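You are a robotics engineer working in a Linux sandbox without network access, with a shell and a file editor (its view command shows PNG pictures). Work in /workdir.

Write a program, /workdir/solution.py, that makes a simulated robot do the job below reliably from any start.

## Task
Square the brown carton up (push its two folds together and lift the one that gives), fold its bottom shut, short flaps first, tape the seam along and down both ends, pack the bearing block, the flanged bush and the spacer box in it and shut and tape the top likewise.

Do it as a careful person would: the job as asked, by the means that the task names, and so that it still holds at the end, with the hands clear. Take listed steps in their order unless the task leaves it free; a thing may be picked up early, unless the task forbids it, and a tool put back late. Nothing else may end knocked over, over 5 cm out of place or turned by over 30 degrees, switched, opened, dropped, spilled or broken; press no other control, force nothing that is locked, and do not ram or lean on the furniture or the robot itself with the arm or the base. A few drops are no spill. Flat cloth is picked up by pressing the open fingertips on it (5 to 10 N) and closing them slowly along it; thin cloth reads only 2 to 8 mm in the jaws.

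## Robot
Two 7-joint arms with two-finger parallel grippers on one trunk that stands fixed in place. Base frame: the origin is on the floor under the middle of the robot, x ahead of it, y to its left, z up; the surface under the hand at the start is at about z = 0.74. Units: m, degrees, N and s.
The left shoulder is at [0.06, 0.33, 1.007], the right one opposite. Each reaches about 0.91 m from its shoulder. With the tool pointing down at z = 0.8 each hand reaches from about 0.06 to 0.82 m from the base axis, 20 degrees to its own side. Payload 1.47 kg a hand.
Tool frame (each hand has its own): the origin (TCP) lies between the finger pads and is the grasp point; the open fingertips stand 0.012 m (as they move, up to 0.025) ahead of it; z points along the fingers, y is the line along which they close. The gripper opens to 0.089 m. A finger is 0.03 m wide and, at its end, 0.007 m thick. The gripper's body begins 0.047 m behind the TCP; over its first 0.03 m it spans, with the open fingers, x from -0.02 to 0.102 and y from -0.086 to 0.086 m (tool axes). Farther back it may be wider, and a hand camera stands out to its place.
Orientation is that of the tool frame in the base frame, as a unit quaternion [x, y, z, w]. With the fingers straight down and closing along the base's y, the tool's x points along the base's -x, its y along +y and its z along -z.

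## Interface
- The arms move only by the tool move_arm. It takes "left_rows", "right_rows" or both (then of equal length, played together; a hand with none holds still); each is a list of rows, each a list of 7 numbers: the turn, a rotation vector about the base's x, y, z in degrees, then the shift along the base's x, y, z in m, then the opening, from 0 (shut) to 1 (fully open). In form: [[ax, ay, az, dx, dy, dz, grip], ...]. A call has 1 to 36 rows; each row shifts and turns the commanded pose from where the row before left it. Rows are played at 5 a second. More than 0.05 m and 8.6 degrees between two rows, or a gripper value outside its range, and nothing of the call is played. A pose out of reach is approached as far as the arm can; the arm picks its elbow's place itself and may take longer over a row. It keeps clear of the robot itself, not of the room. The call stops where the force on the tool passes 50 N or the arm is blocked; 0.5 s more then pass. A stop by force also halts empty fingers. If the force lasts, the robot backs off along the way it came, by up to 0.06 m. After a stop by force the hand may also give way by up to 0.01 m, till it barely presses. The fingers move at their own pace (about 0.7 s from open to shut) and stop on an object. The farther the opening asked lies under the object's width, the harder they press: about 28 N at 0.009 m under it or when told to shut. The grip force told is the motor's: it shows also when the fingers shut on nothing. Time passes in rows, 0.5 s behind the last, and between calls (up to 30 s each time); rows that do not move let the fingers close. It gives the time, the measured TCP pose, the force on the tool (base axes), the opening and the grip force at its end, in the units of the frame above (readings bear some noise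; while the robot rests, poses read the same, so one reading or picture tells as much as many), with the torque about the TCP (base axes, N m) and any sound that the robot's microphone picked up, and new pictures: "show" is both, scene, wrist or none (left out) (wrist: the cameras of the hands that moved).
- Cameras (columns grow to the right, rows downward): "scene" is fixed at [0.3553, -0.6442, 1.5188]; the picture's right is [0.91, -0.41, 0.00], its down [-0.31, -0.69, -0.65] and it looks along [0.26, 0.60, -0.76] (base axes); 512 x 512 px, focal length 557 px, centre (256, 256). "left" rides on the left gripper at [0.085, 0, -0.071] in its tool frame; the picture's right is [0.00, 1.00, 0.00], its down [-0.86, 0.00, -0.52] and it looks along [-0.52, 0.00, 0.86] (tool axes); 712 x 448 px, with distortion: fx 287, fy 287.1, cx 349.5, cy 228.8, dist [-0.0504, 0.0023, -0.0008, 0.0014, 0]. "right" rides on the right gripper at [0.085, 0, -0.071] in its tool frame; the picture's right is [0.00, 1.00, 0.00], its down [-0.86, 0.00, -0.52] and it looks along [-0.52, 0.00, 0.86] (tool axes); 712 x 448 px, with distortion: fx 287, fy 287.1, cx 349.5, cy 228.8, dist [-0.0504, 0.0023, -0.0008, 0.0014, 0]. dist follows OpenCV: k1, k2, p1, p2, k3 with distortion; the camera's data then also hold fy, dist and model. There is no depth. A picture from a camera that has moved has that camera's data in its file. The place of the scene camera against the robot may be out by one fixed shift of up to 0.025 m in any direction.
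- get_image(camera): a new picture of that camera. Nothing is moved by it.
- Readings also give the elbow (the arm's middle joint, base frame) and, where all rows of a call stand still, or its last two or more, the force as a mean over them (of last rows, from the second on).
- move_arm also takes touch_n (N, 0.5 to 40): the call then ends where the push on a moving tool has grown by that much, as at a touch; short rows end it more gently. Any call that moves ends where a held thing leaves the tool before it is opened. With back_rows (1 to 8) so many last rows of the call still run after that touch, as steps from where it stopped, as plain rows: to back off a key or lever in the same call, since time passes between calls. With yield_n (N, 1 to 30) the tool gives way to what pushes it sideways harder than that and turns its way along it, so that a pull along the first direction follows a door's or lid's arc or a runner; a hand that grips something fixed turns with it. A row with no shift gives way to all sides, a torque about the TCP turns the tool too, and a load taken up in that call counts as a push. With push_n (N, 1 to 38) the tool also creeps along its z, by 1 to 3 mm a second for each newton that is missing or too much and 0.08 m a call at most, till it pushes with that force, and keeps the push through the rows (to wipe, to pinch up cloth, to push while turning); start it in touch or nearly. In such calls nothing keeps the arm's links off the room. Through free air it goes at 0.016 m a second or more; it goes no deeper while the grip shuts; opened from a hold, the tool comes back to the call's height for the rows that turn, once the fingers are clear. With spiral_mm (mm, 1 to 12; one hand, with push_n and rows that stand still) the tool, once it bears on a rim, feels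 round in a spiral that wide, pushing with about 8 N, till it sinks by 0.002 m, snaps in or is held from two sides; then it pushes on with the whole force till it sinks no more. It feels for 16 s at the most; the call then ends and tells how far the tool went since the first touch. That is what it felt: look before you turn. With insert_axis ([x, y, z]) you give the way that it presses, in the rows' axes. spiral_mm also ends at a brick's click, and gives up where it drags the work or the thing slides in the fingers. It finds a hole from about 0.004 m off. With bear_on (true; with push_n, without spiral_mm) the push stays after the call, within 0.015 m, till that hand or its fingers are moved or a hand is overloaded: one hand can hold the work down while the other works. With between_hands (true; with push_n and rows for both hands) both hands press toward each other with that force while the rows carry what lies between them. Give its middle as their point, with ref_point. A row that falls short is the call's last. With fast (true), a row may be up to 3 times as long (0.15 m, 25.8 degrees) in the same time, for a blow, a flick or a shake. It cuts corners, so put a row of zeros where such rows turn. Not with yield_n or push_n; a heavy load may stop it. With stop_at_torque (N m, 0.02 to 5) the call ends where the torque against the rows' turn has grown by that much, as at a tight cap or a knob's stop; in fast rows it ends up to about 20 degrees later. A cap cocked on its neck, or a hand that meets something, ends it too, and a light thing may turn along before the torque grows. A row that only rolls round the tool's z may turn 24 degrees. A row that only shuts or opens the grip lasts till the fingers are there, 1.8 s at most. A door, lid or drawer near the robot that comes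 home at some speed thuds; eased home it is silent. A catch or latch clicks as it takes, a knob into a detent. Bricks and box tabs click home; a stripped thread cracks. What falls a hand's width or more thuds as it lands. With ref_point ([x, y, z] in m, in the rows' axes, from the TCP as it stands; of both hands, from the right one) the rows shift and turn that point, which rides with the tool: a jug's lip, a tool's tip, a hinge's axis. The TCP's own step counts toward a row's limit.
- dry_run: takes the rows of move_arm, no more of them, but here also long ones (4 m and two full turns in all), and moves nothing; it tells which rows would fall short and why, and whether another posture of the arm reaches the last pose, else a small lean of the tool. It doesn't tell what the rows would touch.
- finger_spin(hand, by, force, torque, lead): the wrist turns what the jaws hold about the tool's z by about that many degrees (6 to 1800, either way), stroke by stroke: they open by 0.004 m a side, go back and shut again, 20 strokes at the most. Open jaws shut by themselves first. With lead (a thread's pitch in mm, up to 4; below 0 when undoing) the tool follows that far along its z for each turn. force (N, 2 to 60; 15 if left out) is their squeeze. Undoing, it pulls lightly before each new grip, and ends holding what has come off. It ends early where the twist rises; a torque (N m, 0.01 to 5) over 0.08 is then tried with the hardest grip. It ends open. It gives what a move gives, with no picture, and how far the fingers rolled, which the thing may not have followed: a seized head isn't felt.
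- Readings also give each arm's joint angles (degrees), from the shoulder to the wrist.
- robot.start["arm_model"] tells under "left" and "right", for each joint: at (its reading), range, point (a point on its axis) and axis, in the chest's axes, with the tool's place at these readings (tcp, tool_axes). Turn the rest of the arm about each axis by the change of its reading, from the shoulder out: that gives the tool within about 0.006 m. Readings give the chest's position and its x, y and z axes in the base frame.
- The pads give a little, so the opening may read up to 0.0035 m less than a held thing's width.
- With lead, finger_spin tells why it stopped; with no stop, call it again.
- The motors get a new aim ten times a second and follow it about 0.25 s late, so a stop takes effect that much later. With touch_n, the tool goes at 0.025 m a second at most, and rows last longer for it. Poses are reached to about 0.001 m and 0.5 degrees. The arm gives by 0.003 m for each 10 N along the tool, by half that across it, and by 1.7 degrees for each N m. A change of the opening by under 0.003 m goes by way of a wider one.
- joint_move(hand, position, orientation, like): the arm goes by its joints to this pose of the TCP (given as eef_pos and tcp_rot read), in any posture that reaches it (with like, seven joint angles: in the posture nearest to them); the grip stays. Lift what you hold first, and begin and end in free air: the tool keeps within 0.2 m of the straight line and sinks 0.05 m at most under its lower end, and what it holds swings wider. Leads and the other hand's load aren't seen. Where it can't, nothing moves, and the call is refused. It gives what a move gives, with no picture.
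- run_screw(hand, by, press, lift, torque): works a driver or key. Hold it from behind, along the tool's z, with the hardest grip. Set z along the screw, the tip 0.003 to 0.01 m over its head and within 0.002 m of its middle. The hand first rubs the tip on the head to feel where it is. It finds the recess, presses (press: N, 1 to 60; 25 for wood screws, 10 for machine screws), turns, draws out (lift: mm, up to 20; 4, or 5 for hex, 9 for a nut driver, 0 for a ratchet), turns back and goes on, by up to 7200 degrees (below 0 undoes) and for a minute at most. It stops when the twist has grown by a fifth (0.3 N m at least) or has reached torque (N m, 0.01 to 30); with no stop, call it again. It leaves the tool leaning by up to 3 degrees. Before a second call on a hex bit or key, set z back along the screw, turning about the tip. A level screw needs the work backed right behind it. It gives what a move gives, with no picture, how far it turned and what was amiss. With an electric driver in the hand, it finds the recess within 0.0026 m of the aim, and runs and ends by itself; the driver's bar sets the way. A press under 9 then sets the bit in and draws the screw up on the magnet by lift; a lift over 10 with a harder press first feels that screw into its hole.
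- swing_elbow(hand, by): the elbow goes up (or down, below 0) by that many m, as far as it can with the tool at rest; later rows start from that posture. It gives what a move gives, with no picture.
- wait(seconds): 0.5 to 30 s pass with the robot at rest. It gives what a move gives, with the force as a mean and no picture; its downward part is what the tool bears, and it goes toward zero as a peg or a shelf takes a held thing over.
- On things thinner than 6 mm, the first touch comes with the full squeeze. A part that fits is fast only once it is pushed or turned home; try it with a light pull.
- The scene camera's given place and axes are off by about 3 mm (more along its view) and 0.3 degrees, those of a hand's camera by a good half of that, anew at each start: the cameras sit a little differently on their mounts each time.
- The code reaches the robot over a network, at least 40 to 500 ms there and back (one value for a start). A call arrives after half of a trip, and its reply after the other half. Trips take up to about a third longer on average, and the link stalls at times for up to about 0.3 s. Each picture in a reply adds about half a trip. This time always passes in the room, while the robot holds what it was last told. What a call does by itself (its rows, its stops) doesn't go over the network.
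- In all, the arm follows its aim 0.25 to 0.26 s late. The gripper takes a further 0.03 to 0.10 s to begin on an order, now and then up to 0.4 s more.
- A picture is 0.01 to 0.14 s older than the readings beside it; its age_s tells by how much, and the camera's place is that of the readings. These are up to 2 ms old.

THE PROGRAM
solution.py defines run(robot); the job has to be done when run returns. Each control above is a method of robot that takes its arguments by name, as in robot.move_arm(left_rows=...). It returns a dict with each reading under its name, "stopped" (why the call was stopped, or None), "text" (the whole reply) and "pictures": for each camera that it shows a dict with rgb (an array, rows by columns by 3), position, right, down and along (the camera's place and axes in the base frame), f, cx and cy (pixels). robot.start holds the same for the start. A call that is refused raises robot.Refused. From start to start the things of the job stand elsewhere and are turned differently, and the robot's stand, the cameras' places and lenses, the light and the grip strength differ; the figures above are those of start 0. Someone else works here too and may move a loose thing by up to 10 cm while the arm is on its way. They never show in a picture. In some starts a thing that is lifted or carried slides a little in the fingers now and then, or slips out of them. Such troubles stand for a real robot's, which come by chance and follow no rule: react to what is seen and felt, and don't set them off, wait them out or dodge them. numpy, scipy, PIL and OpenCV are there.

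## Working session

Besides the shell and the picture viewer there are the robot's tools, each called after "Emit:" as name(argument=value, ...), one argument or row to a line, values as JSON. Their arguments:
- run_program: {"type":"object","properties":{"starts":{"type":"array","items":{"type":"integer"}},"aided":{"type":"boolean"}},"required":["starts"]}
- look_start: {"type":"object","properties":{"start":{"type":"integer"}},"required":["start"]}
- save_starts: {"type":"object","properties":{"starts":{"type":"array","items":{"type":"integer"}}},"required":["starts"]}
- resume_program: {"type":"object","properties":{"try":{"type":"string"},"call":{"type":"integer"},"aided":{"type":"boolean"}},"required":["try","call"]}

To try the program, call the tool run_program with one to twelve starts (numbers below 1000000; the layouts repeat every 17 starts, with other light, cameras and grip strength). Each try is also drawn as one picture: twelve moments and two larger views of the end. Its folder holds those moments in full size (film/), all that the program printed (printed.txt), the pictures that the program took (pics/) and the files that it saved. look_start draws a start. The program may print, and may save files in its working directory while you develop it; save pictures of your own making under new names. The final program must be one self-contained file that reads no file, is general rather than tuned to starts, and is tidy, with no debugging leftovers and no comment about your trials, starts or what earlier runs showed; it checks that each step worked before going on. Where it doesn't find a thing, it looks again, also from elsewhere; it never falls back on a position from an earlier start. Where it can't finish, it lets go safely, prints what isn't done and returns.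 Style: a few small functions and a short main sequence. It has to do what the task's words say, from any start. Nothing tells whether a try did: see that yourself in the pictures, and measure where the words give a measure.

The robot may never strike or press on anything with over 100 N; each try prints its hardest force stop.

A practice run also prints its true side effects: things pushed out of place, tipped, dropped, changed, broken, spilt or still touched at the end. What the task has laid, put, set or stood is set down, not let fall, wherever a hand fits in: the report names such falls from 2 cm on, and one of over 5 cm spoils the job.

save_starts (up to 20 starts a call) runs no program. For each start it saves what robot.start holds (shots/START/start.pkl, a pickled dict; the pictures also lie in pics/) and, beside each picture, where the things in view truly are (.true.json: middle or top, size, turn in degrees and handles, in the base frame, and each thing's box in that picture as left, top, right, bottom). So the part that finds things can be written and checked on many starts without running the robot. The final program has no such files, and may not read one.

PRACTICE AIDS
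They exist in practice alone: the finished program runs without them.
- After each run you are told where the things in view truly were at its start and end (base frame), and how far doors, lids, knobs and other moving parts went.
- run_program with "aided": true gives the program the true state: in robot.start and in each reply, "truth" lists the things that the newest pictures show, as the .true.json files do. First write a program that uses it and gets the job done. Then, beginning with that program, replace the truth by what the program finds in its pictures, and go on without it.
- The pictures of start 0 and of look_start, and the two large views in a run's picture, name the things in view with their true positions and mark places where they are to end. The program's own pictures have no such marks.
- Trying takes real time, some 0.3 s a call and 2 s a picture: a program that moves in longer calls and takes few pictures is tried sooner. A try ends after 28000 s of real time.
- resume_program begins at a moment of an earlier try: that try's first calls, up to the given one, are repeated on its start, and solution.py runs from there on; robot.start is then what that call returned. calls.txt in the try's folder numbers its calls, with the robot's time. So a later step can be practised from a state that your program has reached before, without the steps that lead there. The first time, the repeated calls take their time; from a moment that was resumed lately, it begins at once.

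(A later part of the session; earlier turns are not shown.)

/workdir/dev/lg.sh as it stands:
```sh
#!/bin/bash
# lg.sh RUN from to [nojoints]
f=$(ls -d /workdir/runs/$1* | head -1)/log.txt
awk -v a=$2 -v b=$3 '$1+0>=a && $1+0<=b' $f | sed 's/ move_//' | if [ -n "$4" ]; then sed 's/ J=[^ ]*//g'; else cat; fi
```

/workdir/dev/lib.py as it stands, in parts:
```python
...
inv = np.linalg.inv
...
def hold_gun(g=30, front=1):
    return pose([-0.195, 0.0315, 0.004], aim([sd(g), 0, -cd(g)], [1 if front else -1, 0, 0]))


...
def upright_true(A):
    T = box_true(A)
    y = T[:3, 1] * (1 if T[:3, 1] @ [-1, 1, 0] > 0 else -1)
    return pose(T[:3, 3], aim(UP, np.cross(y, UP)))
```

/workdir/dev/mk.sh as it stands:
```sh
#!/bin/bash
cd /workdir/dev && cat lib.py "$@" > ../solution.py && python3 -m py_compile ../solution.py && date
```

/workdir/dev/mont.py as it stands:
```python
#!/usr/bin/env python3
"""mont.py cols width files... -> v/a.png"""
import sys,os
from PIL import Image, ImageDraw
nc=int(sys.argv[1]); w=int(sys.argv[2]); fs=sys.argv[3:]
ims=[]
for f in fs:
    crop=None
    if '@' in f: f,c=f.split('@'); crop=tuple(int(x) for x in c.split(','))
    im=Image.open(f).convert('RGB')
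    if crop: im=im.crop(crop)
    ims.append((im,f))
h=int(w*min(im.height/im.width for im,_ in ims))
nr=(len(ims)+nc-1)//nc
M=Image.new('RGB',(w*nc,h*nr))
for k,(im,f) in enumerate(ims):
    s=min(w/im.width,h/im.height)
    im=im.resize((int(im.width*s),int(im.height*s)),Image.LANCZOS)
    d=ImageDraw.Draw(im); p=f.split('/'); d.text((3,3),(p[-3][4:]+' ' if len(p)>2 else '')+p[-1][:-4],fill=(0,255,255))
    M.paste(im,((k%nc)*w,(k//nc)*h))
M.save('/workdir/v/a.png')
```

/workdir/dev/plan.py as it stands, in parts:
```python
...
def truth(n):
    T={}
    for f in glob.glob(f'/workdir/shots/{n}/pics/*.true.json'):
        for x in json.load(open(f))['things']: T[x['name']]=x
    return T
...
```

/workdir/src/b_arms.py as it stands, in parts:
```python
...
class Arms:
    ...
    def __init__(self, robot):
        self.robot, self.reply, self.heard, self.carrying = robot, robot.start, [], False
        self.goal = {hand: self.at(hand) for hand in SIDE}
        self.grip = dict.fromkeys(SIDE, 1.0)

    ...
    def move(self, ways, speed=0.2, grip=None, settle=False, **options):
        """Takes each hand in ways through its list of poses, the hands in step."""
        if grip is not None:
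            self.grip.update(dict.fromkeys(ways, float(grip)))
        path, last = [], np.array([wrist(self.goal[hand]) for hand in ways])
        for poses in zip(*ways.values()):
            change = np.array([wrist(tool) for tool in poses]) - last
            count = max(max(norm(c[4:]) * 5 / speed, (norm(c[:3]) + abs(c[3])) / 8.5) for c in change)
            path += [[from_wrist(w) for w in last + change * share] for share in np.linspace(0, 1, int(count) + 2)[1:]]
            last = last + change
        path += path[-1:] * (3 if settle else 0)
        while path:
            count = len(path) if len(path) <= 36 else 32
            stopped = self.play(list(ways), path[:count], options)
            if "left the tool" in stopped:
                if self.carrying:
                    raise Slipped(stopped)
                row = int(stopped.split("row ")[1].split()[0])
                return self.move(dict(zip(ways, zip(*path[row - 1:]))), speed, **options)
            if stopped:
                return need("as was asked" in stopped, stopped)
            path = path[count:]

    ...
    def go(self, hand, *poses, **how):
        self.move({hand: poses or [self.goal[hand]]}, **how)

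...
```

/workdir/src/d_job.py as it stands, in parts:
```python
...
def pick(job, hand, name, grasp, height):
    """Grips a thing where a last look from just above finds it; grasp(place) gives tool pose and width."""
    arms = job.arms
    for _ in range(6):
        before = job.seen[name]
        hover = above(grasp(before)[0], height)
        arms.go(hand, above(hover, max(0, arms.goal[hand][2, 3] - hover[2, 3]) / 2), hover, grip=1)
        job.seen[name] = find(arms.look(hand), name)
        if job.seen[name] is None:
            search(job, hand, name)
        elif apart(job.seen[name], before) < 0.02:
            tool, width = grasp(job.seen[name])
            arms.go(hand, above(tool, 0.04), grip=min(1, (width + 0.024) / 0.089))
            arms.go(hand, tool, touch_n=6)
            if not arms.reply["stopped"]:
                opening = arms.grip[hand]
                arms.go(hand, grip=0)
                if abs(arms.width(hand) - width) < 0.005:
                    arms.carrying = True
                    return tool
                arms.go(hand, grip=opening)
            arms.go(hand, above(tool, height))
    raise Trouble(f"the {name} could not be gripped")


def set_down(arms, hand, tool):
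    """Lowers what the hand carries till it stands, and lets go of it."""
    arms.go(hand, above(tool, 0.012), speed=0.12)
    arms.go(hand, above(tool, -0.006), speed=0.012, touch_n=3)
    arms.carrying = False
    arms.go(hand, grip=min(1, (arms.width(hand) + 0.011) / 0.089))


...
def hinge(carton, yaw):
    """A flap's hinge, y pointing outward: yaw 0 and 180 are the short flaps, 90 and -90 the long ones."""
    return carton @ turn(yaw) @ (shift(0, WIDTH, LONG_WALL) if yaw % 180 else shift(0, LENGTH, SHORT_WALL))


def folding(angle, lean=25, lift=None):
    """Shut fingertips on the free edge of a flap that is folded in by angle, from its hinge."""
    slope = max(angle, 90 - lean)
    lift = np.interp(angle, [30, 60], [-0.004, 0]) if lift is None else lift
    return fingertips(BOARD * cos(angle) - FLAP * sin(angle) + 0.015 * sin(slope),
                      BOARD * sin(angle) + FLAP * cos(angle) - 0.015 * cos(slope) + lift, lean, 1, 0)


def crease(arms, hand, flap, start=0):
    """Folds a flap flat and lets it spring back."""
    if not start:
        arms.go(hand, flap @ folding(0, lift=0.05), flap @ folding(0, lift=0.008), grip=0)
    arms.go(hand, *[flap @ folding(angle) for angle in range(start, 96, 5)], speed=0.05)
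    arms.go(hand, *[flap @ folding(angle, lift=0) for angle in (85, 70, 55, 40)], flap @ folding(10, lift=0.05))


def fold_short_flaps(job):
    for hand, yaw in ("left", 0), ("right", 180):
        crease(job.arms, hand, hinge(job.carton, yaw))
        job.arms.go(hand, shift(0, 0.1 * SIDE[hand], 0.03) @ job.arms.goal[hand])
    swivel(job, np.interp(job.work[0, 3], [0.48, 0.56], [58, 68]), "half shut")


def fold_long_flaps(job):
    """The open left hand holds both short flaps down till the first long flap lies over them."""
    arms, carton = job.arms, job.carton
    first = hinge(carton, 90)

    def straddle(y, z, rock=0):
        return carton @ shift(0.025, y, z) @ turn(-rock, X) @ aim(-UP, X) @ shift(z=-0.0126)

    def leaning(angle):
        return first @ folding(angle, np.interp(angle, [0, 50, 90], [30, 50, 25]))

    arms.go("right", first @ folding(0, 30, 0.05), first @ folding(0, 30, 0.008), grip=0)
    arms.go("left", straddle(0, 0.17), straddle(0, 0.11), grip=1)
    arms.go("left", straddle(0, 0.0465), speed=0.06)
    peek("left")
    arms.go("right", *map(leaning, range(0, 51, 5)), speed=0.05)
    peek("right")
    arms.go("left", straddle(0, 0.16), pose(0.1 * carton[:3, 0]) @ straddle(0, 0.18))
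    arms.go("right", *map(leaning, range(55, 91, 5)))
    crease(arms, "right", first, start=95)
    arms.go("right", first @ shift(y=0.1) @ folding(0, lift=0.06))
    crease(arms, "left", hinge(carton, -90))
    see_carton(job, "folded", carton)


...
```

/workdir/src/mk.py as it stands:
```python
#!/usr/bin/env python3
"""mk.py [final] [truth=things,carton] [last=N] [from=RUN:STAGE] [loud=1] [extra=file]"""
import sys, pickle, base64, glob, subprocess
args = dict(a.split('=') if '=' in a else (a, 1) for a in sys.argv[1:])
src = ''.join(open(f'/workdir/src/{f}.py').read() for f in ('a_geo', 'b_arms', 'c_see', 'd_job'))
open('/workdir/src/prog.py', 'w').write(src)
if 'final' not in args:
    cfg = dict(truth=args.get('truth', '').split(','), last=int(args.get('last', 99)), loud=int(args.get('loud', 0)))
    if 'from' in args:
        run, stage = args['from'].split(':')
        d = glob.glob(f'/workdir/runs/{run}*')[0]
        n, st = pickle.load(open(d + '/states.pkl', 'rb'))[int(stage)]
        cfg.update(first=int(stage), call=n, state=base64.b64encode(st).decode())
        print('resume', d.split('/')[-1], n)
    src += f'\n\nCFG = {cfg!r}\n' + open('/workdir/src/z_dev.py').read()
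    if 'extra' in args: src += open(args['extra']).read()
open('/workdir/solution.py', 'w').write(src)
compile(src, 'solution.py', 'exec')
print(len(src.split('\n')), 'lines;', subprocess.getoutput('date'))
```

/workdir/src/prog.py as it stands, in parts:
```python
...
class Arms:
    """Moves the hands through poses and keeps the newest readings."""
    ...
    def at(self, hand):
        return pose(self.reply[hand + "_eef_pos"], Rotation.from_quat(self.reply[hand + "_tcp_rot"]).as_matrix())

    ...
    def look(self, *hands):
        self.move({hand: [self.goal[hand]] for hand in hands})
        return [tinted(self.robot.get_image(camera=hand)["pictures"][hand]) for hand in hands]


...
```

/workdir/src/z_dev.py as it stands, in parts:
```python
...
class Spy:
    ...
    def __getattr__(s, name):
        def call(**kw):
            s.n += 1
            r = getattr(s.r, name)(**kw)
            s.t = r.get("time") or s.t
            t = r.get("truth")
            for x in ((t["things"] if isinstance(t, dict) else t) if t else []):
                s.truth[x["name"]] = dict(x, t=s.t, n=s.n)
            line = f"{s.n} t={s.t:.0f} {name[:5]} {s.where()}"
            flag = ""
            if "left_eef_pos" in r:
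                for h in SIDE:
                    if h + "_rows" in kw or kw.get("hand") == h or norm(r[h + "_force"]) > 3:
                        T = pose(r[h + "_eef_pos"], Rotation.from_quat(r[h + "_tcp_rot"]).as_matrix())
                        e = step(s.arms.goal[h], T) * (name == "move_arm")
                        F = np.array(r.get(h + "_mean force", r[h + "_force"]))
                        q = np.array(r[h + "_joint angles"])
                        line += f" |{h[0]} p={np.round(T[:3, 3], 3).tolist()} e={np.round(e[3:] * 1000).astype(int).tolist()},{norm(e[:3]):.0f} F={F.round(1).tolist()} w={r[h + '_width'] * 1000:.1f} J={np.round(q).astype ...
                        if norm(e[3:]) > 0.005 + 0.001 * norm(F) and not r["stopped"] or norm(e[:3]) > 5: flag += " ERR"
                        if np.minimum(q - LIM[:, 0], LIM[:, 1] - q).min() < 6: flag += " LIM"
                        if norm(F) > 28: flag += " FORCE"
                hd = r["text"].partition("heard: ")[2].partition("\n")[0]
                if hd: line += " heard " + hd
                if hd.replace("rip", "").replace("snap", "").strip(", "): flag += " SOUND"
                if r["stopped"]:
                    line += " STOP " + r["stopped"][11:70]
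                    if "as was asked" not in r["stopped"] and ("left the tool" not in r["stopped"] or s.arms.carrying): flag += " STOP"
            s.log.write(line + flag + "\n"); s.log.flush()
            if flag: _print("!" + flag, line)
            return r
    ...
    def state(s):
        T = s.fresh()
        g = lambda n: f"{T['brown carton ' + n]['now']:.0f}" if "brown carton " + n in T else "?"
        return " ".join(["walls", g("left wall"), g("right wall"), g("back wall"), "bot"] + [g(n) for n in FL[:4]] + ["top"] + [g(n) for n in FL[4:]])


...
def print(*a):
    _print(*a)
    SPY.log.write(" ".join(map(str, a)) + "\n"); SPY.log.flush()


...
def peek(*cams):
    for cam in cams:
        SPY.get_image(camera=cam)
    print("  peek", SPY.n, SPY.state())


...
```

```bash
cd /workdir/src; python3 - <<'E'
s=open('b_arms.py').read()
s=s.replace("robot.start, [], False","robot.start, [], None").replace("if self.carrying:\n",'if f"{self.carrying} hand" in stopped:\n')
open('b_arms.py','w').write(s)
s=open('d_job.py').read()
s=s.replace("arms.carrying = True","arms.carrying = hand").replace("arms.carrying = False","arms.carrying = None")
old=s[s.index('def crease('):s.index('def fold_short_flaps')]
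new='''def crease(arms, hand, flap, end, start=0):
    """Folds a flap in as far as the angle end and lets it spring back."""
    if not start:
        arms.go(hand, flap @ folding(0, lift=0.05), flap @ folding(0, lift=0.008), grip=0)
    arms.go(hand, *[flap @ folding(angle) for angle in np.linspace(start, end, 1 + (end - start) // 6)], speed=0.06)
    arms.go(hand, *[flap @ folding(angle, lift=0) for angle in range(end, 35, -15)], flap @ folding(10, lift=0.05))


'''
s=s.replace(old,new).replace("hinge(job.carton, yaw))","hinge(job.carton, yaw), 118)").replace('first, start=95)','first, 95, start=95)').replace("hinge(carton, -90))","hinge(carton, -90), 95)")
s=s.replace('    peek("left")\n','').replace('    peek("right")\n','')
open('d_job.py','w').write(s)
s=open('z_dev.py').read()
s=s.replace('or s.arms.carrying)','or f"{s.arms.carrying} hand" in r["stopped"])')
open('z_dev.py','w').write(s)
E
../dev/lg.sh 031 136 163 1 | sed 's/p=[^ ]* //g' | cut -c1-170; ./mk.py truth=things,carton from=031:7
```

```text
136 t=249 tape:622 |l e=[-1,1,-1],0 F=[-0.3,-0.3,0.8] w=88.9
137 t=250 tape:623 |l e=[2,-1,6],0 F=[1.1,-1.4,10.5] w=90.5
138 t=251 tape:624 |l e=[1,-1,5],0 F=[-2.3,0.8,10.6] w=48.7
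139 t=253 tape:625/bear_down:605 |l e=[1,-1,9],1 F=[-2.2,1.4,15.6] w=44.4
140 t=256 tape:626/pick:320 |l e=[1,-1,10],1 F=[-1.9,1.1,15.9] w=44.4 |r e=[0,-2,-1],0 F=[-0.6,0.2,0.4] w=88.6
141 t=257 tape:626/pick:321 |l e=[1,-1,10],1 F=[-1.8,0.7,16.2] w=44.4 |r e=[0,-2,0],0 F=[0.2,0.1,0.1] w=88.6
142 t=257 get_i tape:626/pick:321
143 t=258 tape:626/pick:326 |l e=[1,-1,10],1 F=[-3.2,0.3,16.6] w=44.4 |r e=[0,-2,1],0 F=[0.1,0.5,-0.4] w=46.1
144 t=260 tape:626/pick:327 |l e=[1,-1,9],1 F=[-1.7,1.5,16.3] w=44.4 |r e=[-1,-1,1],0 F=[0.4,0.6,0.2] w=46.1
145 t=261 tape:626/pick:330 |l e=[1,-1,10],1 F=[-1.9,0.9,15.9] w=44.4 |r e=[0,-1,1],0 F=[0.1,0.2,1.0] w=22.2
146 t=264 tape:627 |l e=[1,-1,9],1 F=[-1.8,1.1,16.8] w=44.4 |r e=[-1,0,0],0 F=[-0.1,-0.1,-4.0] w=22.2
147 t=270 tape:628/__init__:555 |l e=[1,-1,9],1 F=[-1.6,0.9,15.7] w=44.4 |r e=[-1,0,-1],0 F=[-0.0,0.1,-4.6] w=22.2
148 t=272 tape:629/roll:581 |l e=[1,-1,9],1 F=[-2.0,1.0,16.1] w=44.4 |r e=[2,-4,1],2 F=[4.7,-2.1,-4.0] w=22.4
149 t=274 tape:629/roll:581 |l e=[1,-1,9],1 F=[-2.2,1.4,16.2] w=44.4 |r e=[2,-4,0],2 F=[4.8,-2.0,-4.2] w=22.4 heard rip
150 t=276 tape:629/roll:581 |l e=[1,-1,9],1 F=[-2.6,1.2,16.4] w=44.4 |r e=[2,-4,0],2 F=[4.6,-1.8,-4.2] w=22.4 heard rip
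151 t=278 tape:629/roll:581 |l e=[1,-1,9],1 F=[-3.2,1.4,16.6] w=44.4 |r e=[2,-4,0],2 F=[4.8,-2.4,-4.8] w=22.4 heard rip
152 t=280 tape:629/roll:581 |l e=[1,-1,9],1 F=[-1.9,1.0,15.8] w=44.4 |r e=[1,-3,4],1 F=[3.2,-1.7,-0.2] w=22.4 heard rip
153 t=282 tape:629/roll:581 |l e=[1,-1,9],1 F=[-2.0,0.8,15.9] w=44.4 |r e=[1,-3,5],1 F=[3.5,-1.2,0.4] w=22.4
154 t=283 tape:629/roll:581 |l e=[1,-1,9],1 F=[-2.1,1.0,16.1] w=44.4 |r e=[1,-3,5],2 F=[3.8,-1.4,0.6] w=22.4
155 t=285 tape:629/roll:581 |l e=[1,-1,9],1 F=[-1.8,1.0,16.0] w=44.4 |r e=[1,-3,6],2 F=[3.6,-1.4,1.4] w=22.4
156 t=286 tape:629/roll:581 |l e=[1,-1,9],1 F=[-1.7,0.5,15.8] w=44.4 |r e=[0,-4,7],2 F=[3.8,-1.7,3.4] w=22.4
157 t=289 tape:629/roll:581 |l e=[1,-1,9],1 F=[-3.2,0.6,16.4] w=44.9 |r e=[4,-6,9],4 F=[8.2,-1.9,4.6] w=24.9
158 t=291 tape:629/roll:581 |l e=[1,-1,9],1 F=[-3.0,0.7,16.1] w=44.4 |r e=[-1,-2,10],1 F=[1.4,-0.4,7.8] w=22.5 heard rip
159 t=293 tape:629/roll:581 |l e=[1,-1,10],1 F=[-2.7,0.4,16.0] w=44.4 |r e=[-2,-1,9],1 F=[1.1,-0.6,6.6] w=22.5
160 t=294 tape:629/roll:581 |l e=[1,-1,10],1 F=[-2.8,0.5,15.9] w=44.4 |r e=[-2,-1,8],1 F=[0.8,-0.4,5.6] w=22.5
161 t=297 tape:629/roll:581 |l e=[1,-1,10],1 F=[-2.6,0.5,16.1] w=44.4 |r e=[-1,-2,8],1 F=[0.8,-0.5,5.4] w=22.5 heard rip
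162 t=299 tape:629/roll:581 |l e=[1,-1,9],1 F=[-2.9,0.6,16.1] w=44.4 |r e=[-2,-2,7],1 F=[1.0,-0.4,4.9] w=22.5 heard rip
163 t=301 tape:630 |l e=[-1,-1,-18],0 F=[0.1,-1.0,0.9] w=44.4 STOP row 4 (left hand): the held thing left the tool; the comman STOP
resume 031_start16 135
850 lines; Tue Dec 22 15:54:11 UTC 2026
```

Emit:
resume_program(
  try="031_start16",
  call=135,
  aided=true,
)

```text
start 16: the program ran to its end; ended at 370 s after 65 calls; force stops 0; side effects: carton back bottom is still touched; tape gun is still touched; picture: runs/032_start16/film.png
truly, at the start (base frame, m): brown carton middle [0.63, -0.145, 0.742], turned -90.0 degrees; bearing block middle [0.454, 0.109, 0.753], turned -87.0 degrees; brown carton inside top [0.585, -0.145, 0.818], turned -90.0 degrees; flanged bush middle [0.553, 0.025, 0.755], turned 26.0 degrees; spacer box middle [0.768, 0.0, 0.755], turned 84.0 degrees; brown carton back bottom flap middle [0.541, -0.295, 0.751], turned to 0.0 degrees (shut 90.0, open 0.0); brown carton front bottom flap middle [0.541, -0.145, 0.742], turned to 0.0 degrees (shut 90.0, open 0.0); brown carton left bottom flap middle [0.545, -0.12, 0.748], turned to 0.0 degrees (shut 90.0, open 0.0); brown carton right bottom flap middle [0.545, -0.32, 0.744], turned to -0.0 degrees (shut 90.0, open 0.0); brown carton back wall middle [0.63, -0.295, 0.751], turned to 178.0 degrees (shut 90.0, open 0.0); brown carton left wall middle [0.63, -0.12, 0.748], turned to 2.0 degrees (shut 90.0, open 0.0); brown carton right wall middle [0.63, -0.32, 0.744], turned to 2.0 degrees (shut 90.0, open 0.0)
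truly, at the end (base frame, m): brown carton middle [0.536, -0.064, 0.866], turned -22.0 degrees; bearing block middle [0.48, 0.36, 0.753], turned -87.0 degrees; flanged bush middle [0.6, 0.36, 0.755], turned 25.0 degrees; spacer box middle [0.643, 0.48, 0.755], turned 84.0 degrees; brown carton back bottom flap middle [0.583, 0.041, 0.917], turned to 90.3 degrees (shut 90.0, open 0.0); brown carton back wall middle [0.598, 0.077, 0.866], turned to 91.4 degrees (shut 90.0, open 0.0); brown carton right bottom flap middle [0.626, -0.017, 0.913], turned to 90.0 degrees (shut 90.0, open 0.0); red tape gun middle [0.424, 0.069, 1.043], turned -16.0 degrees; brown carton left bottom flap middle [0.508, 0.03, 0.913], turned to 90.0 degrees (shut 90.0, open 0.0); brown carton front bottom flap middle [0.548, -0.036, 0.941], turned to 51.7 degrees (shut 90.0, open 0.0); brown carton right wall middle [0.661, -0.032, 0.866], turned to 88.6 degrees (shut 90.0, open 0.0); brown carton left wall middle [0.473, 0.045, 0.866], turned to 88.6 degrees (shut 90.0, open 0.0); brown carton back top flap middle [0.597, 0.076, 0.778], turned to 1.1 degrees (shut 90.0, open 0.0); brown carton right top flap middle [0.661, -0.032, 0.781], turned to -0.0 degrees (shut 90.0, open 0.0); brown carton left top flap middle [0.473, 0.045, 0.781], turned to 0.0 degrees (shut 90.0, open 0.0); brown carton front top flap middle [0.537, -0.063, 0.778], turned to 1.3 degrees (shut 90.0, open 0.0)
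truly, parts that move: brown carton back bottom flap turns from 90 (shut) to 0 (open) degrees: 0 at the start, -1.5 to 90.3 on the way, 90.3 at the end; brown carton front bottom flap turns from 90 (shut) to 0 (open) degrees: 0 at the start, -1.5 to 90.3 on the way, 51.7 at the end; brown carton left bottom flap turns from 90 (shut) to 0 (open) degrees: 0 at the start, 0 to 113.6 on the way, 90 at the end; brown carton right bottom flap turns from 90 (shut) to 0 (open) degrees: -0 at the start, -0 to 110.9 on the way, 90 at the end; brown carton back wall turns from 90 (shut) to 0 (open) degrees: 178 at the start, 89.9 to 178 on the way, 91.4 at the end; brown carton left wall turns from 90 (shut) to 0 (open) degrees: 2 at the start, 2 to 90.1 on the way, 88.6 at the end; brown carton right wall turns from 90 (shut) to 0 (open) degrees: 2 at the start, 2 to 90.1 on the way, 88.6 at the end; brown carton left top flap turns from 90 (shut) to 0 (open) degrees: 0 at the start, 0 to 0 on the way, 0 at the end
S7 tape the bottom call 135 t=243
TROUBLE 200 Trouble('the roller does not bear on the carton') ['tape:632', 'roll:586']
```

```bash
cd /workdir; dev/lg.sh 032 152 200 1 | sed 's/p=[^ ]* //g; s/|l e=[^ ]* //; s/tape:[0-9]*.//' | cut -c1-130; python3 dev/mont.py 3 512 $(ls runs/032_start16/film/* | tail -3)
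```

```text
152 t=282 roll:579 F=[-2.8,1.3,16.2] w=45.1 |r e=[1,-3,2],2 F=[4.0,-1.4,-1.6] w=22.4
153 t=283 roll:579 F=[-2.6,1.3,16.0] w=45.1 |r e=[2,-4,3],2 F=[4.7,-1.6,-0.1] w=22.4
154 t=285 roll:579 F=[-2.9,1.1,16.1] w=45.1 |r e=[1,-4,3],2 F=[5.4,-1.6,-0.8] w=22.4
155 t=287 roll:579 F=[-2.3,1.4,16.5] w=45.1 |r e=[2,-4,4],2 F=[4.7,-2.1,1.4] w=22.4
156 t=288 roll:579 F=[-2.0,1.2,16.1] w=45.1 |r e=[2,-4,5],2 F=[4.7,-2.3,3.1] w=22.4
157 t=289 roll:579 F=[-2.4,1.0,16.2] w=45.1 |r e=[1,-4,6],2 F=[5.0,-2.0,3.1] w=22.4
158 t=291 roll:579 F=[-2.6,1.6,15.9] w=45.1 |r e=[1,-4,7],2 F=[4.8,-2.4,3.1] w=22.4
159 t=292 roll:579 F=[-2.3,1.2,16.2] w=45.1 |r e=[1,-4,7],2 F=[4.6,-2.4,3.2] w=22.4
160 t=294 roll:579 F=[-2.4,1.5,16.2] w=45.1 |r e=[1,-5,7],2 F=[4.9,-2.7,4.4] w=22.4
161 t=296 roll:579 F=[-2.8,1.0,16.0] w=45.1 |r e=[5,-8,9],5 F=[9.8,-2.6,4.6] w=24.8
162 t=299 roll:579 F=[-2.8,0.8,16.0] w=45.7 |r e=[4,-7,11],5 F=[9.1,-2.4,5.2] w=30.6
163 t=301 roll:579 F=[-3.0,0.6,16.2] w=45.7 |r e=[5,-7,11],5 F=[9.2,-2.2,5.1] w=35.2
164 t=304 roll:579 F=[-2.0,1.1,15.8] w=45.1 |r e=[-1,-2,9],2 F=[1.2,-0.9,7.2] w=22.0
165 t=305 roll:579 F=[-2.2,1.4,15.7] w=45.1 |r e=[-2,-2,8],2 F=[1.2,-0.2,6.0] w=22.0
166 t=307 F=[0.2,0.0,2.6] w=44.3 STOP row 4 (left hand): the held thing left the tool; the comman
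167 t=308 F=[-1.0,0.4,0.8] w=44.6
168 t=313 F=[-1.7,1.2,0.1] w=71.6
169 t=315 bear_down:603 F=[-5.3,2.0,17.1] w=72.7
170 t=316 bear_down:603 F=[-3.7,0.8,14.0] w=72.3
171 t=318 roll:579 F=[-3.2,1.0,13.6] w=72.1 |r e=[1,-1,8],1 F=[0.6,-0.2,8.6] w=22.0
172 t=319 roll:579 F=[-2.7,1.0,13.5] w=72.1 |r e=[1,-1,6],1 F=[0.5,-0.5,7.6] w=22.0
173 t=321 roll:579 F=[-2.9,1.2,13.8] w=72.1 |r e=[1,-1,6],1 F=[0.6,-0.6,6.6] w=22.0
174 t=322 roll:579 F=[-3.0,0.9,14.0] w=72.1 |r e=[1,-1,5],1 F=[1.0,0.3,6.1] w=22.0
175 t=324 roll:579 F=[-2.8,0.8,13.6] w=72.1 |r e=[1,-1,5],1 F=[0.9,-0.1,5.8] w=22.0
176 t=327 roll:579 F=[-6.3,1.9,14.3] w=73.0 |r e=[6,-7,3],4 F=[9.2,-2.2,0.8] w=23.7
177 t=329 roll:579 F=[-6.5,1.8,14.2] w=73.0 |r e=[6,-7,4],4 F=[7.9,-3.0,2.7] w=23.7
178 t=330 roll:579 F=[-6.2,1.9,13.8] w=73.0 |r e=[6,-7,5],4 F=[8.0,-3.2,2.8] w=23.7
179 t=332 roll:579 F=[-6.3,1.9,14.1] w=73.0 |r e=[6,-7,5],4 F=[8.0,-3.0,2.7] w=23.7
180 t=333 roll:579 F=[-6.0,2.0,14.2] w=73.0 |r e=[6,-7,6],4 F=[7.0,-3.2,4.2] w=23.7
181 t=337 roll:579 F=[-14.8,4.0,16.4] w=73.7 |r e=[7,-9,0],4 F=[12.7,-2.7,-1.8] w=33.6
182 t=338 roll:579 F=[-13.5,4.4,16.3] w=73.7 |r e=[6,-8,3],4 F=[10.6,-3.2,0.3] w=34.0
183 t=340 roll:579 F=[-12.9,4.7,15.8] w=73.7 |r e=[6,-7,4],4 F=[9.8,-3.9,1.6] w=34.0
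184 t=341 roll:579 F=[-12.7,4.4,15.9] w=73.6 |r e=[5,-8,5],4 F=[9.5,-4.1,1.5] w=34.3
185 t=342 roll:579 F=[-12.1,4.9,15.8] w=73.6 |r e=[5,-7,6],4 F=[8.4,-3.8,2.6] w=34.3
186 t=347 roll:579 F=[-3.4,2.2,13.4] w=72.9 |r e=[1,-1,5],3 F=[-0.2,-0.1,5.9] w=27.3
187 t=348 roll:579 F=[-4.6,2.7,14.0] w=72.9 |r e=[0,0,3],3 F=[0.3,-0.4,4.4] w=27.3
188 t=350 roll:579 F=[-4.1,2.6,14.4] w=72.9 |r e=[0,-1,3],2 F=[0.9,-0.8,4.0] w=26.8
189 t=354 roll:579 F=[-4.2,2.2,14.2] w=72.4 |r e=[0,0,1],2 F=[0.2,0.0,3.4] w=26.2
190 t=355 roll:579 F=[-4.2,2.1,14.3] w=72.4 |r e=[1,-1,0],2 F=[0.8,-0.2,2.6] w=25.7
191 t=357 roll:579 F=[-4.1,2.3,14.1] w=72.4 |r e=[0,-1,1],2 F=[0.8,-0.4,2.5] w=25.7
192 t=358 roll:579 F=[-3.8,2.0,13.9] w=72.4 |r e=[-1,0,0],2 F=[-1.0,-0.8,4.3] w=25.7
193 t=360 roll:579 F=[-3.6,2.1,14.1] w=72.4 |r e=[-1,0,3],3 F=[-1.0,0.0,6.6] w=25.7
194 t=361 roll:579 F=[-3.6,2.4,13.9] w=72.4 |r e=[-1,1,3],3 F=[-1.5,0.4,6.6] w=25.7
195 t=363 roll:579 F=[-3.5,2.1,14.0] w=72.4 |r e=[-1,1,3],3 F=[-0.8,0.3,6.5] w=25.7
196 t=364 roll:579 F=[-3.4,1.8,14.0] w=72.4 |r e=[-1,1,3],3 F=[-1.1,0.6,6.4] w=25.7
197 t=366 roll:579 F=[-3.4,2.1,14.0] w=72.4 |r e=[-1,2,3],3 F=[-1.3,-0.1,6.4] w=25.7
198 t=367 roll:579 F=[-3.3,1.8,14.1] w=72.4 |r e=[-1,1,3],3 F=[-0.5,0.1,5.6] w=25.7
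199 t=368 roll:579 F=[-3.5,1.9,14.0] w=72.4 |r e=[-1,1,3],3 F=[-1.2,0.4,5.8] w=25.7
200 t=370 roll:579 F=[-3.1,2.1,13.9] w=72.4 |r e=[-1,1,3],3 F=[-0.9,0.5,6.4] w=25.7
```

View /workdir/v/a.png

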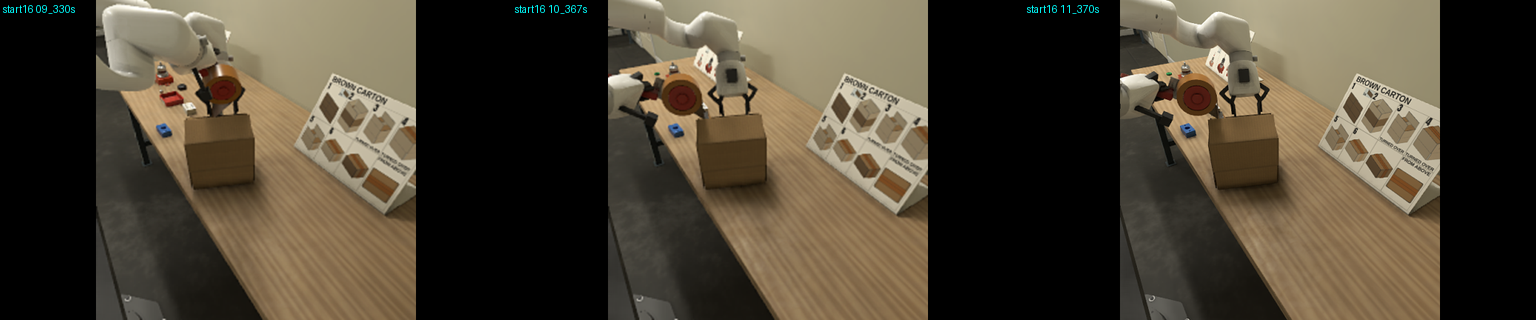

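```bash
cd /workdir; for r in 031 032; do dev/lg.sh $r 144 152 1 | sed 's/|l [^|]*|r//; s/tape:[0-9]*.//' | cut -c1-130; grep "see.*gun" runs/$r*/log.txt; done; grep -n -i "rip\|heard" runs/032_start16/printed.txt | head; grep -h "TEXT\|^N\|^0\.\|^s \|^al" runs/027_start5/printed.txt | cut -c1-100 | head -40
```

```text
144 t=260 pick:327  p=[0.582,-0.583,0.774] e=[-1,-1,1],0 F=[0.4,0.6,0.2] w=46.1
145 t=261 pick:330  p=[0.582,-0.583,0.774] e=[0,-1,1],0 F=[0.1,0.2,1.0] w=22.2
146 t=264  p=[0.582,-0.582,1.073] e=[-1,0,0],0 F=[-0.1,-0.1,-4.0] w=22.2
147 t=270 __init__:555  p=[0.71,-0.06,1.059] e=[-1,0,-1],0 F=[-0.0,0.1,-4.6] w=22.2
148 t=272 roll:581  p=[0.693,-0.056,1.062] e=[2,-4,1],2 F=[4.7,-2.1,-4.0] w=22.4
149 t=274 roll:581  p=[0.693,-0.056,1.078] e=[2,-4,0],2 F=[4.8,-2.0,-4.2] w=22.4 heard rip
150 t=276 roll:581  p=[0.693,-0.055,1.095] e=[2,-4,0],2 F=[4.6,-1.8,-4.2] w=22.4 heard rip
151 t=278 roll:581  p=[0.692,-0.055,1.113] e=[2,-4,0],2 F=[4.8,-2.4,-4.8] w=22.4 heard rip
152 t=280 roll:581  p=[0.687,-0.052,1.125] e=[1,-3,4],1 F=[3.2,-1.7,-0.2] w=22.4 heard rip
  see 142 tape gun true (0.780,-0.579,10.0) vis None n/a
144 t=262 pick:327  p=[0.583,-0.584,0.773] e=[0,-1,0],0 F=[0.3,-0.5,-0.2] w=45.9
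145 t=263 pick:330  p=[0.582,-0.583,0.773] e=[0,-1,0],0 F=[-0.4,-0.6,0.0] w=21.8
146 t=266  p=[0.582,-0.583,1.073] e=[0,0,0],0 F=[0.0,0.3,-4.5] w=21.8
147 t=272 __init__:553  p=[0.71,-0.06,1.059] e=[0,-1,-2],0 F=[-0.1,-0.2,-4.4] w=21.8
148 t=274 roll:579  p=[0.693,-0.055,1.061] e=[2,-4,0],2 F=[4.9,-2.2,-3.9] w=21.8
149 t=276 roll:579  p=[0.693,-0.055,1.077] e=[2,-4,-1],2 F=[4.5,-1.8,-4.8] w=21.8
150 t=278 roll:579  p=[0.693,-0.054,1.095] e=[2,-3,0],2 F=[4.5,-1.8,-4.4] w=21.8
151 t=280 roll:579  p=[0.692,-0.055,1.112] e=[2,-5,-1],2 F=[5.2,-2.0,-4.4] w=22.4
152 t=282 roll:579  p=[0.687,-0.052,1.123] e=[1,-3,2],2 F=[4.0,-1.4,-1.6] w=22.4
  see 142 tape gun true (0.780,-0.579,10.0) vis None n/a
0.145 [-0.1  3.1  0.4] 0.022 L [-2.18, 0.42, 16.03]
N 5 [ 0.2  2.6 -0.3] 0.022 L [-2.19, 0.87, 15.53]
N 5.5 [-0.2  3.2 -0.3] 0.022 L [-1.89, 0.09, 15.67]
N 6 [-0.   3.1 -0.2] 0.022 L [-1.7, 0.17, 15.52]
   TEXT: heard: rip
N 6.5 [-0.2  4.6  0.5] 0.022 L [-1.84, 0.11, 15.92]
N 7 [0.  4.3 0.4] 0.022 L [-1.75, 0.11, 15.65]
N 7.5 [-0.1  5.1  0.8] 0.022 L [-1.43, -0.04, 15.59]
N 8 [0.  5.1 0.5] 0.0224 L [-1.4, -0.18, 15.41]
0.150 [ 0.4  4.8 -4.1]
   TEXT: heard: rip
0.155 [-0.5  3.9 -2.9]
0.160 [-0.7  4.4 -3.6]
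0.165 [-0.6  4.3 -4.2]
0.170 [-0.4  4.2 -2.6]
0.175 [-0.6  2.5 -4.2]
0.180 [ 0.2  4.1 -4.6]
0.185 [ 0.4  3.9 -4.8]
0.190 [-0.8  3.9 -3.6]
0.195 [ 0.7  4.8 -3.1]
0.200 [ 0.2  4.7 -4. ]
0.205 [ 0.2  3.4 -3.6]
al 49
al 47
al 45
al 43
al 39
   TEXT: heard: snap
```

```bash
cd /workdir; for r in 021 022 023 024 025 026; do echo "== $r $(head -c 300 runs/$r*/calls.txt | head -1) n=$(wc -l < runs/$r*/calls.txt)"; cut -c1-22 runs/$r*/printed.txt | grep -v "^##\|J \[" | sed 's/   TEXT: heard://; s/ t=.*//; s/ \[.*//' | tr '\n' ';' | cut -c1-700; echo; done; python3 dev/mont.py 4 440 $(ls runs/032_start16/film/* | sed -n '3,8p' | sed 's/$/@0,0,400,400/') $(ls runs/031_start16/film/* | tail -2| sed 's/$/@0,0,400,400/')
```

```text
== 021 1 2.0 s joint_move n=191
;;;;;y -0.116;y -0.112;y -0.108; rip;z 0.02;z 0.035;z 0.047;yz -0.106 0.056;yz -0.098 0.061;yz -0.085 0.062;yz -0.05 0.062; snap, ;yz 0 0.062;

== 022 1 2.0 s joint_move n=190
;; rip;yz -0.109 0.047; rip;yz -0.106 0.056;yz -0.098 0.063; rip;yz -0.085 0.063; rip;yz -0.05 0.062; rip, r;yz 0.0 0.062;   (left the tool, goi;;

== 023 1 2.0 s joint_move n=232
;yz 0 0.062 0;yz 0.04 0.062 15; rip;   (left the tool, goi; rip;yz 0.07 0.062 30; rip, r;yz 0.095 0.061 45;yz 0.105 0.057 50;yz 0.11 0.047 52; rip;yz 0.11 0.025 52; rip;yz 0.11 -0.005 52;al 46;al 42;al 38;al 34;al 30;al 25;; snap;;

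== 024 1 2.0 s joint_move n=209
 rip;go 0.5/7 0.8/8 1.8/7 1; rip; rip;8s 0.1/9 1.4/8 1.7/8r ; rip; rip;25s 1.5/8 1.0/8 0.0/9r; rip; rip;lift 0.9/7 1.2/9r 0.7/;

== 025 1 2.0 s joint_move n=224
;;s 0.04;s 0.08; snap;s 0.1;s 0.107;s 0.114;s 0.12;s 0.14;s 0.175;al 47;al 43;al 39;al 35;al 30;al 25;off;up;   (left the tool, goi;

== 026 1 2.0 s joint_move n=218
   (left the tool, goi;;; rip, r;s 0.04; rip, r;s 0.08; rip;s 0.1;s 0.107;s 0.114; rip;s 0.12;s 0.14;s 0.175;al 47; snap;al 43;off;up;   (left the tool, goi;
```

View /workdir/v/a.png

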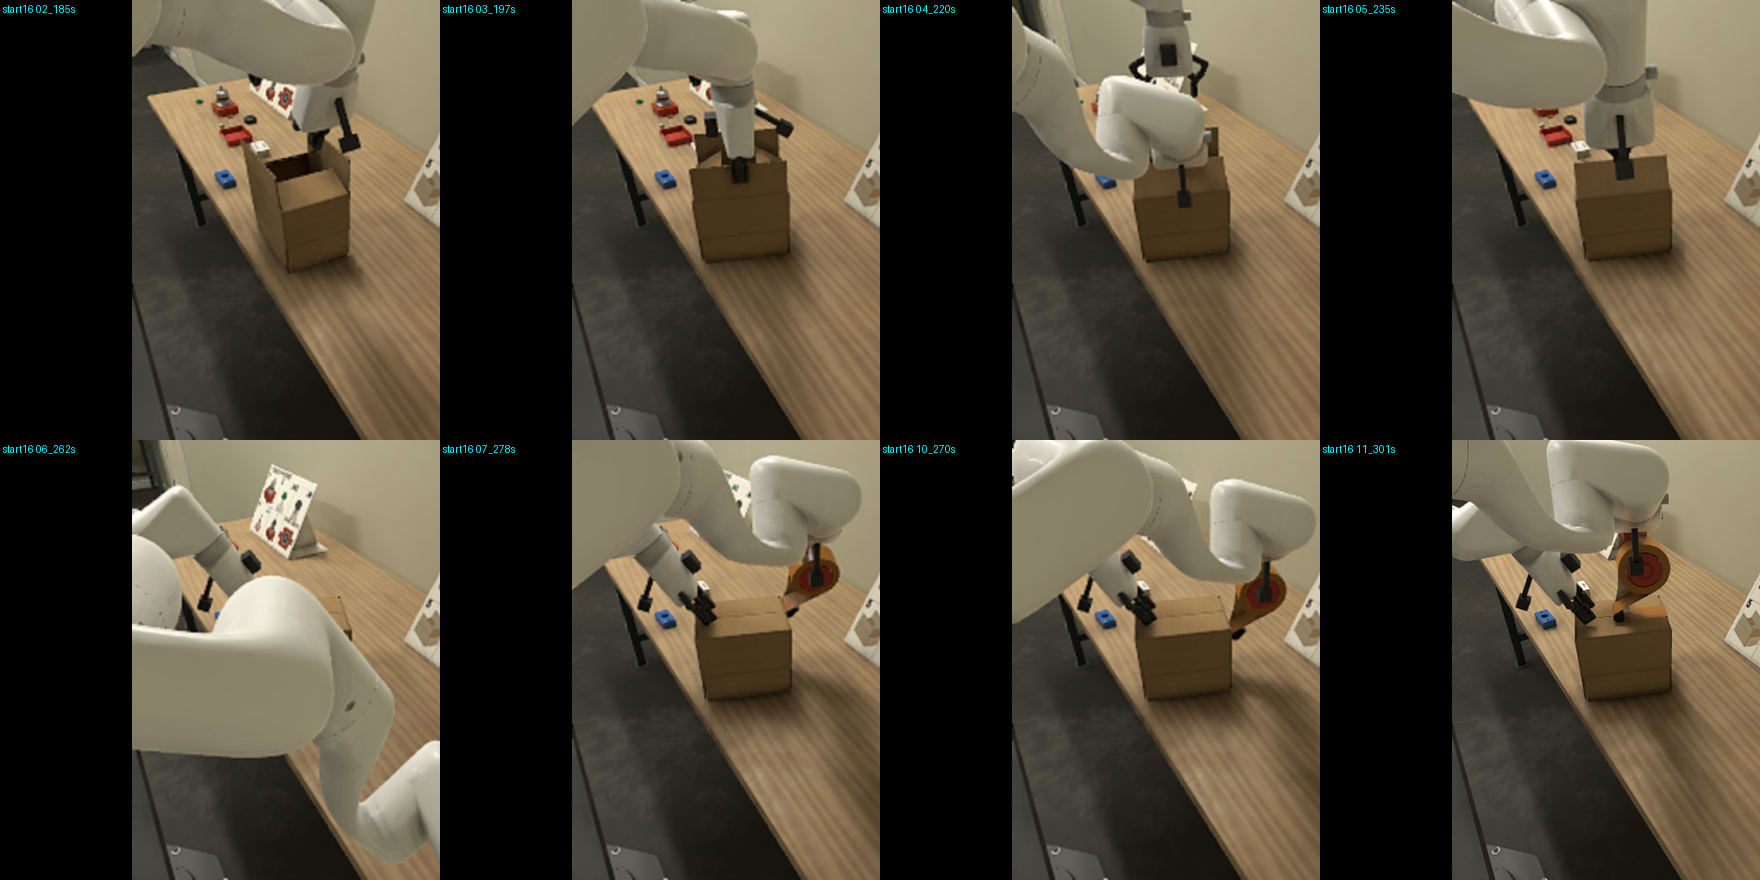

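```bash
cd /workdir/dev; cat > e14.py <<'E'

def run(robot):
    A = Arms(robot)
    state(A, "start", "scene"); A.look("right"); A.look("left")
    g = A.truth["red tape gun"]; print(g)
    G = A.at("right") @ inv(hold_gun())
    print("gun middle in nominal gun frame (expect -0.14 0.0485 0)", inv(G) @ np.r_[g["centre"], 1])
    B = upright_true(A); print(inv(B) @ G); print(A.last["right_torque"], A.last["right_finger_force"])
    print([k for k in A.truth if "brown" not in k])
E
./mk.sh e14.py
```

```text
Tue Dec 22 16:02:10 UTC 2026
```

Emit:
resume_program(
  try="032_start16",
  call=147,
  aided=true,
)

```text
start 16: the program ran to its end; ended at 272 s after 3 calls; force stops 0; side effects: carton back bottom is still touched; carton front bottom is still touched; tape gun is still touched; picture: runs/033_start16/film.png
truly, at the start (base frame, m): brown carton middle [0.63, -0.145, 0.742], turned -90.0 degrees; bearing block middle [0.454, 0.109, 0.753], turned -87.0 degrees; brown carton inside top [0.585, -0.145, 0.818], turned -90.0 degrees; flanged bush middle [0.553, 0.025, 0.755], turned 26.0 degrees; spacer box middle [0.768, 0.0, 0.755], turned 84.0 degrees; brown carton back bottom flap middle [0.541, -0.295, 0.751], turned to 0.0 degrees (shut 90.0, open 0.0); brown carton front bottom flap middle [0.541, -0.145, 0.742], turned to 0.0 degrees (shut 90.0, open 0.0); brown carton left bottom flap middle [0.545, -0.12, 0.748], turned to 0.0 degrees (shut 90.0, open 0.0); brown carton right bottom flap middle [0.545, -0.32, 0.744], turned to -0.0 degrees (shut 90.0, open 0.0); brown carton back wall middle [0.63, -0.295, 0.751], turned to 178.0 degrees (shut 90.0, open 0.0); brown carton left wall middle [0.63, -0.12, 0.748],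 turned to 2.0 degrees (shut 90.0, open 0.0); brown carton right wall middle [0.63, -0.32, 0.744], turned to 2.0 degrees (shut 90.0, open 0.0)
truly, at the end (base frame, m): brown carton middle [0.539, -0.069, 0.866], turned -21.0 degrees; bearing block middle [0.48, 0.36, 0.753], turned -87.0 degrees; brown carton inside top [0.567, 0.003, 0.911], turned -21.0 degrees; flanged bush middle [0.6, 0.36, 0.755], turned 25.0 degrees; spacer box middle [0.643, 0.48, 0.755], turned 84.0 degrees; brown carton left bottom flap middle [0.508, 0.026, 0.913], turned to 90.0 degrees (shut 90.0, open 0.0); brown carton left wall middle [0.473, 0.04, 0.866], turned to 89.4 degrees (shut 90.0, open 0.0); red tape gun middle [0.733, -0.05, 1.001], turned 68.0 degrees; brown carton front bottom flap middle [0.553, -0.033, 0.917], turned to 90.3 degrees (shut 90.0, open 0.0); brown carton back bottom flap middle [0.582, 0.038, 0.917], turned to 90.3 degrees (shut 90.0, open 0.0); brown carton back wall middle [0.596, 0.074, 0.866], turned to 90.6 degrees (shut 90.0, open 0.0); brown carton right bottom flap middle [0.627, -0.02, 0.913], turned to 90.0 degrees (shut 90.0, open 0.0); brown carton left top flap middle [0.473, 0.04, 0.781], turned to 0.0 degrees (shut 90.0, open 0.0); brown carton right wall middle [0.662, -0.034, 0.866], turned to 89.4 degrees (shut 90.0, open 0.0); brown carton front top flap middle [0.539, -0.068, 0.778], turned to 1.3 degrees (shut 90.0, open 0.0); brown carton back top flap middle [0.596, 0.074, 0.778], turned to 0.1 degrees (shut 90.0, open 0.0)
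truly, parts that move: brown carton back bottom flap turns from 90 (shut) to 0 (open) degrees: 0 at the start, 0 to 90.3 on the way, 90.3 at the end; brown carton front bottom flap turns from 90 (shut) to 0 (open) degrees: 0 at the start, 0 to 90.3 on the way, 90.3 at the end; brown carton left bottom flap turns from 90 (shut) to 0 (open) degrees: 0 at the start, 0 to 90 on the way, 90 at the end; brown carton right bottom flap turns from 90 (shut) to 0 (open) degrees: -0 at the start, -0 to 90 on the way, 90 at the end; brown carton back wall turns from 90 (shut) to 0 (open) degrees: 178 at the start, 90.2 to 178 on the way, 90.6 at the end; brown carton left wall turns from 90 (shut) to 0 (open) degrees: 2 at the start, 2 to 89.8 on the way, 89.4 at the end; brown carton right wall turns from 90 (shut) to 0 (open) degrees: 2 at the start, 2 to 89.8 on the way, 89.4 at the end; brown carton front top flap turns from 90 (shut) to 0 (open) degrees: 1.2 at the start, 0.5 to 1.3 on the way, 1.3 at the end
## start t=272 walls L/R/B 89.4 89.4 90.6 | bot LRFB 90.0 90.0 90.3 90.3 | top 0.0 -0.0 1.3 0.1 | [0.539, -0.069, 0.866] yaw -21.0 tilt 90 | F [-2.7, 1.1, 16.0] [0.1, -0.2, -4.5]
{'name': 'red tape gun', 'centre': [0.733, -0.05, 1.001], 'size': [0.307, 0.125, 0.058], 'yaw': 68.0, 'tilt': 108, 'foot_top_z': [0.846, 1.156], 'handles': [[0.706, -0.07, 1.09]], 't': 271.7}
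gun middle in nominal gun frame (expect -0.14 0.0485 0) [-0.1373  0.0485 -0.0133  1.    ]
[[ 0.0002 -0.0016 -1.     -0.0011]
 [-0.0047 -1.      0.0016 -0.1253]
 [-1.      0.0047 -0.0002 -0.0029]
 [ 0.      0.      0.      1.    ]]
[-0.08, 0.11, 0.04] 27.9
['bearing block', 'flanged bush', 'spacer box', 'red tape gun']
```

```bash
cd /workdir; ls runs/033_start16/pics/*.png runs/032_start16/pics/*.png| tr '\n' ' '; python3 dev/mont.py 2 712 $(ls runs/033_start16/pics/*right.png | tail -1) $(ls runs/032_start16/pics/*right.png | tail -1) $(ls runs/033_start16/pics/*left.png | tail -1) runs/031_start16/film.png@640,600,1280,1000
```

```text
runs/032_start16/pics/168_right.png runs/032_start16/pics/176_right.png runs/033_start16/pics/185_scene.png runs/033_start16/pics/186_right.png runs/033_start16/pics/187_left.png 
```

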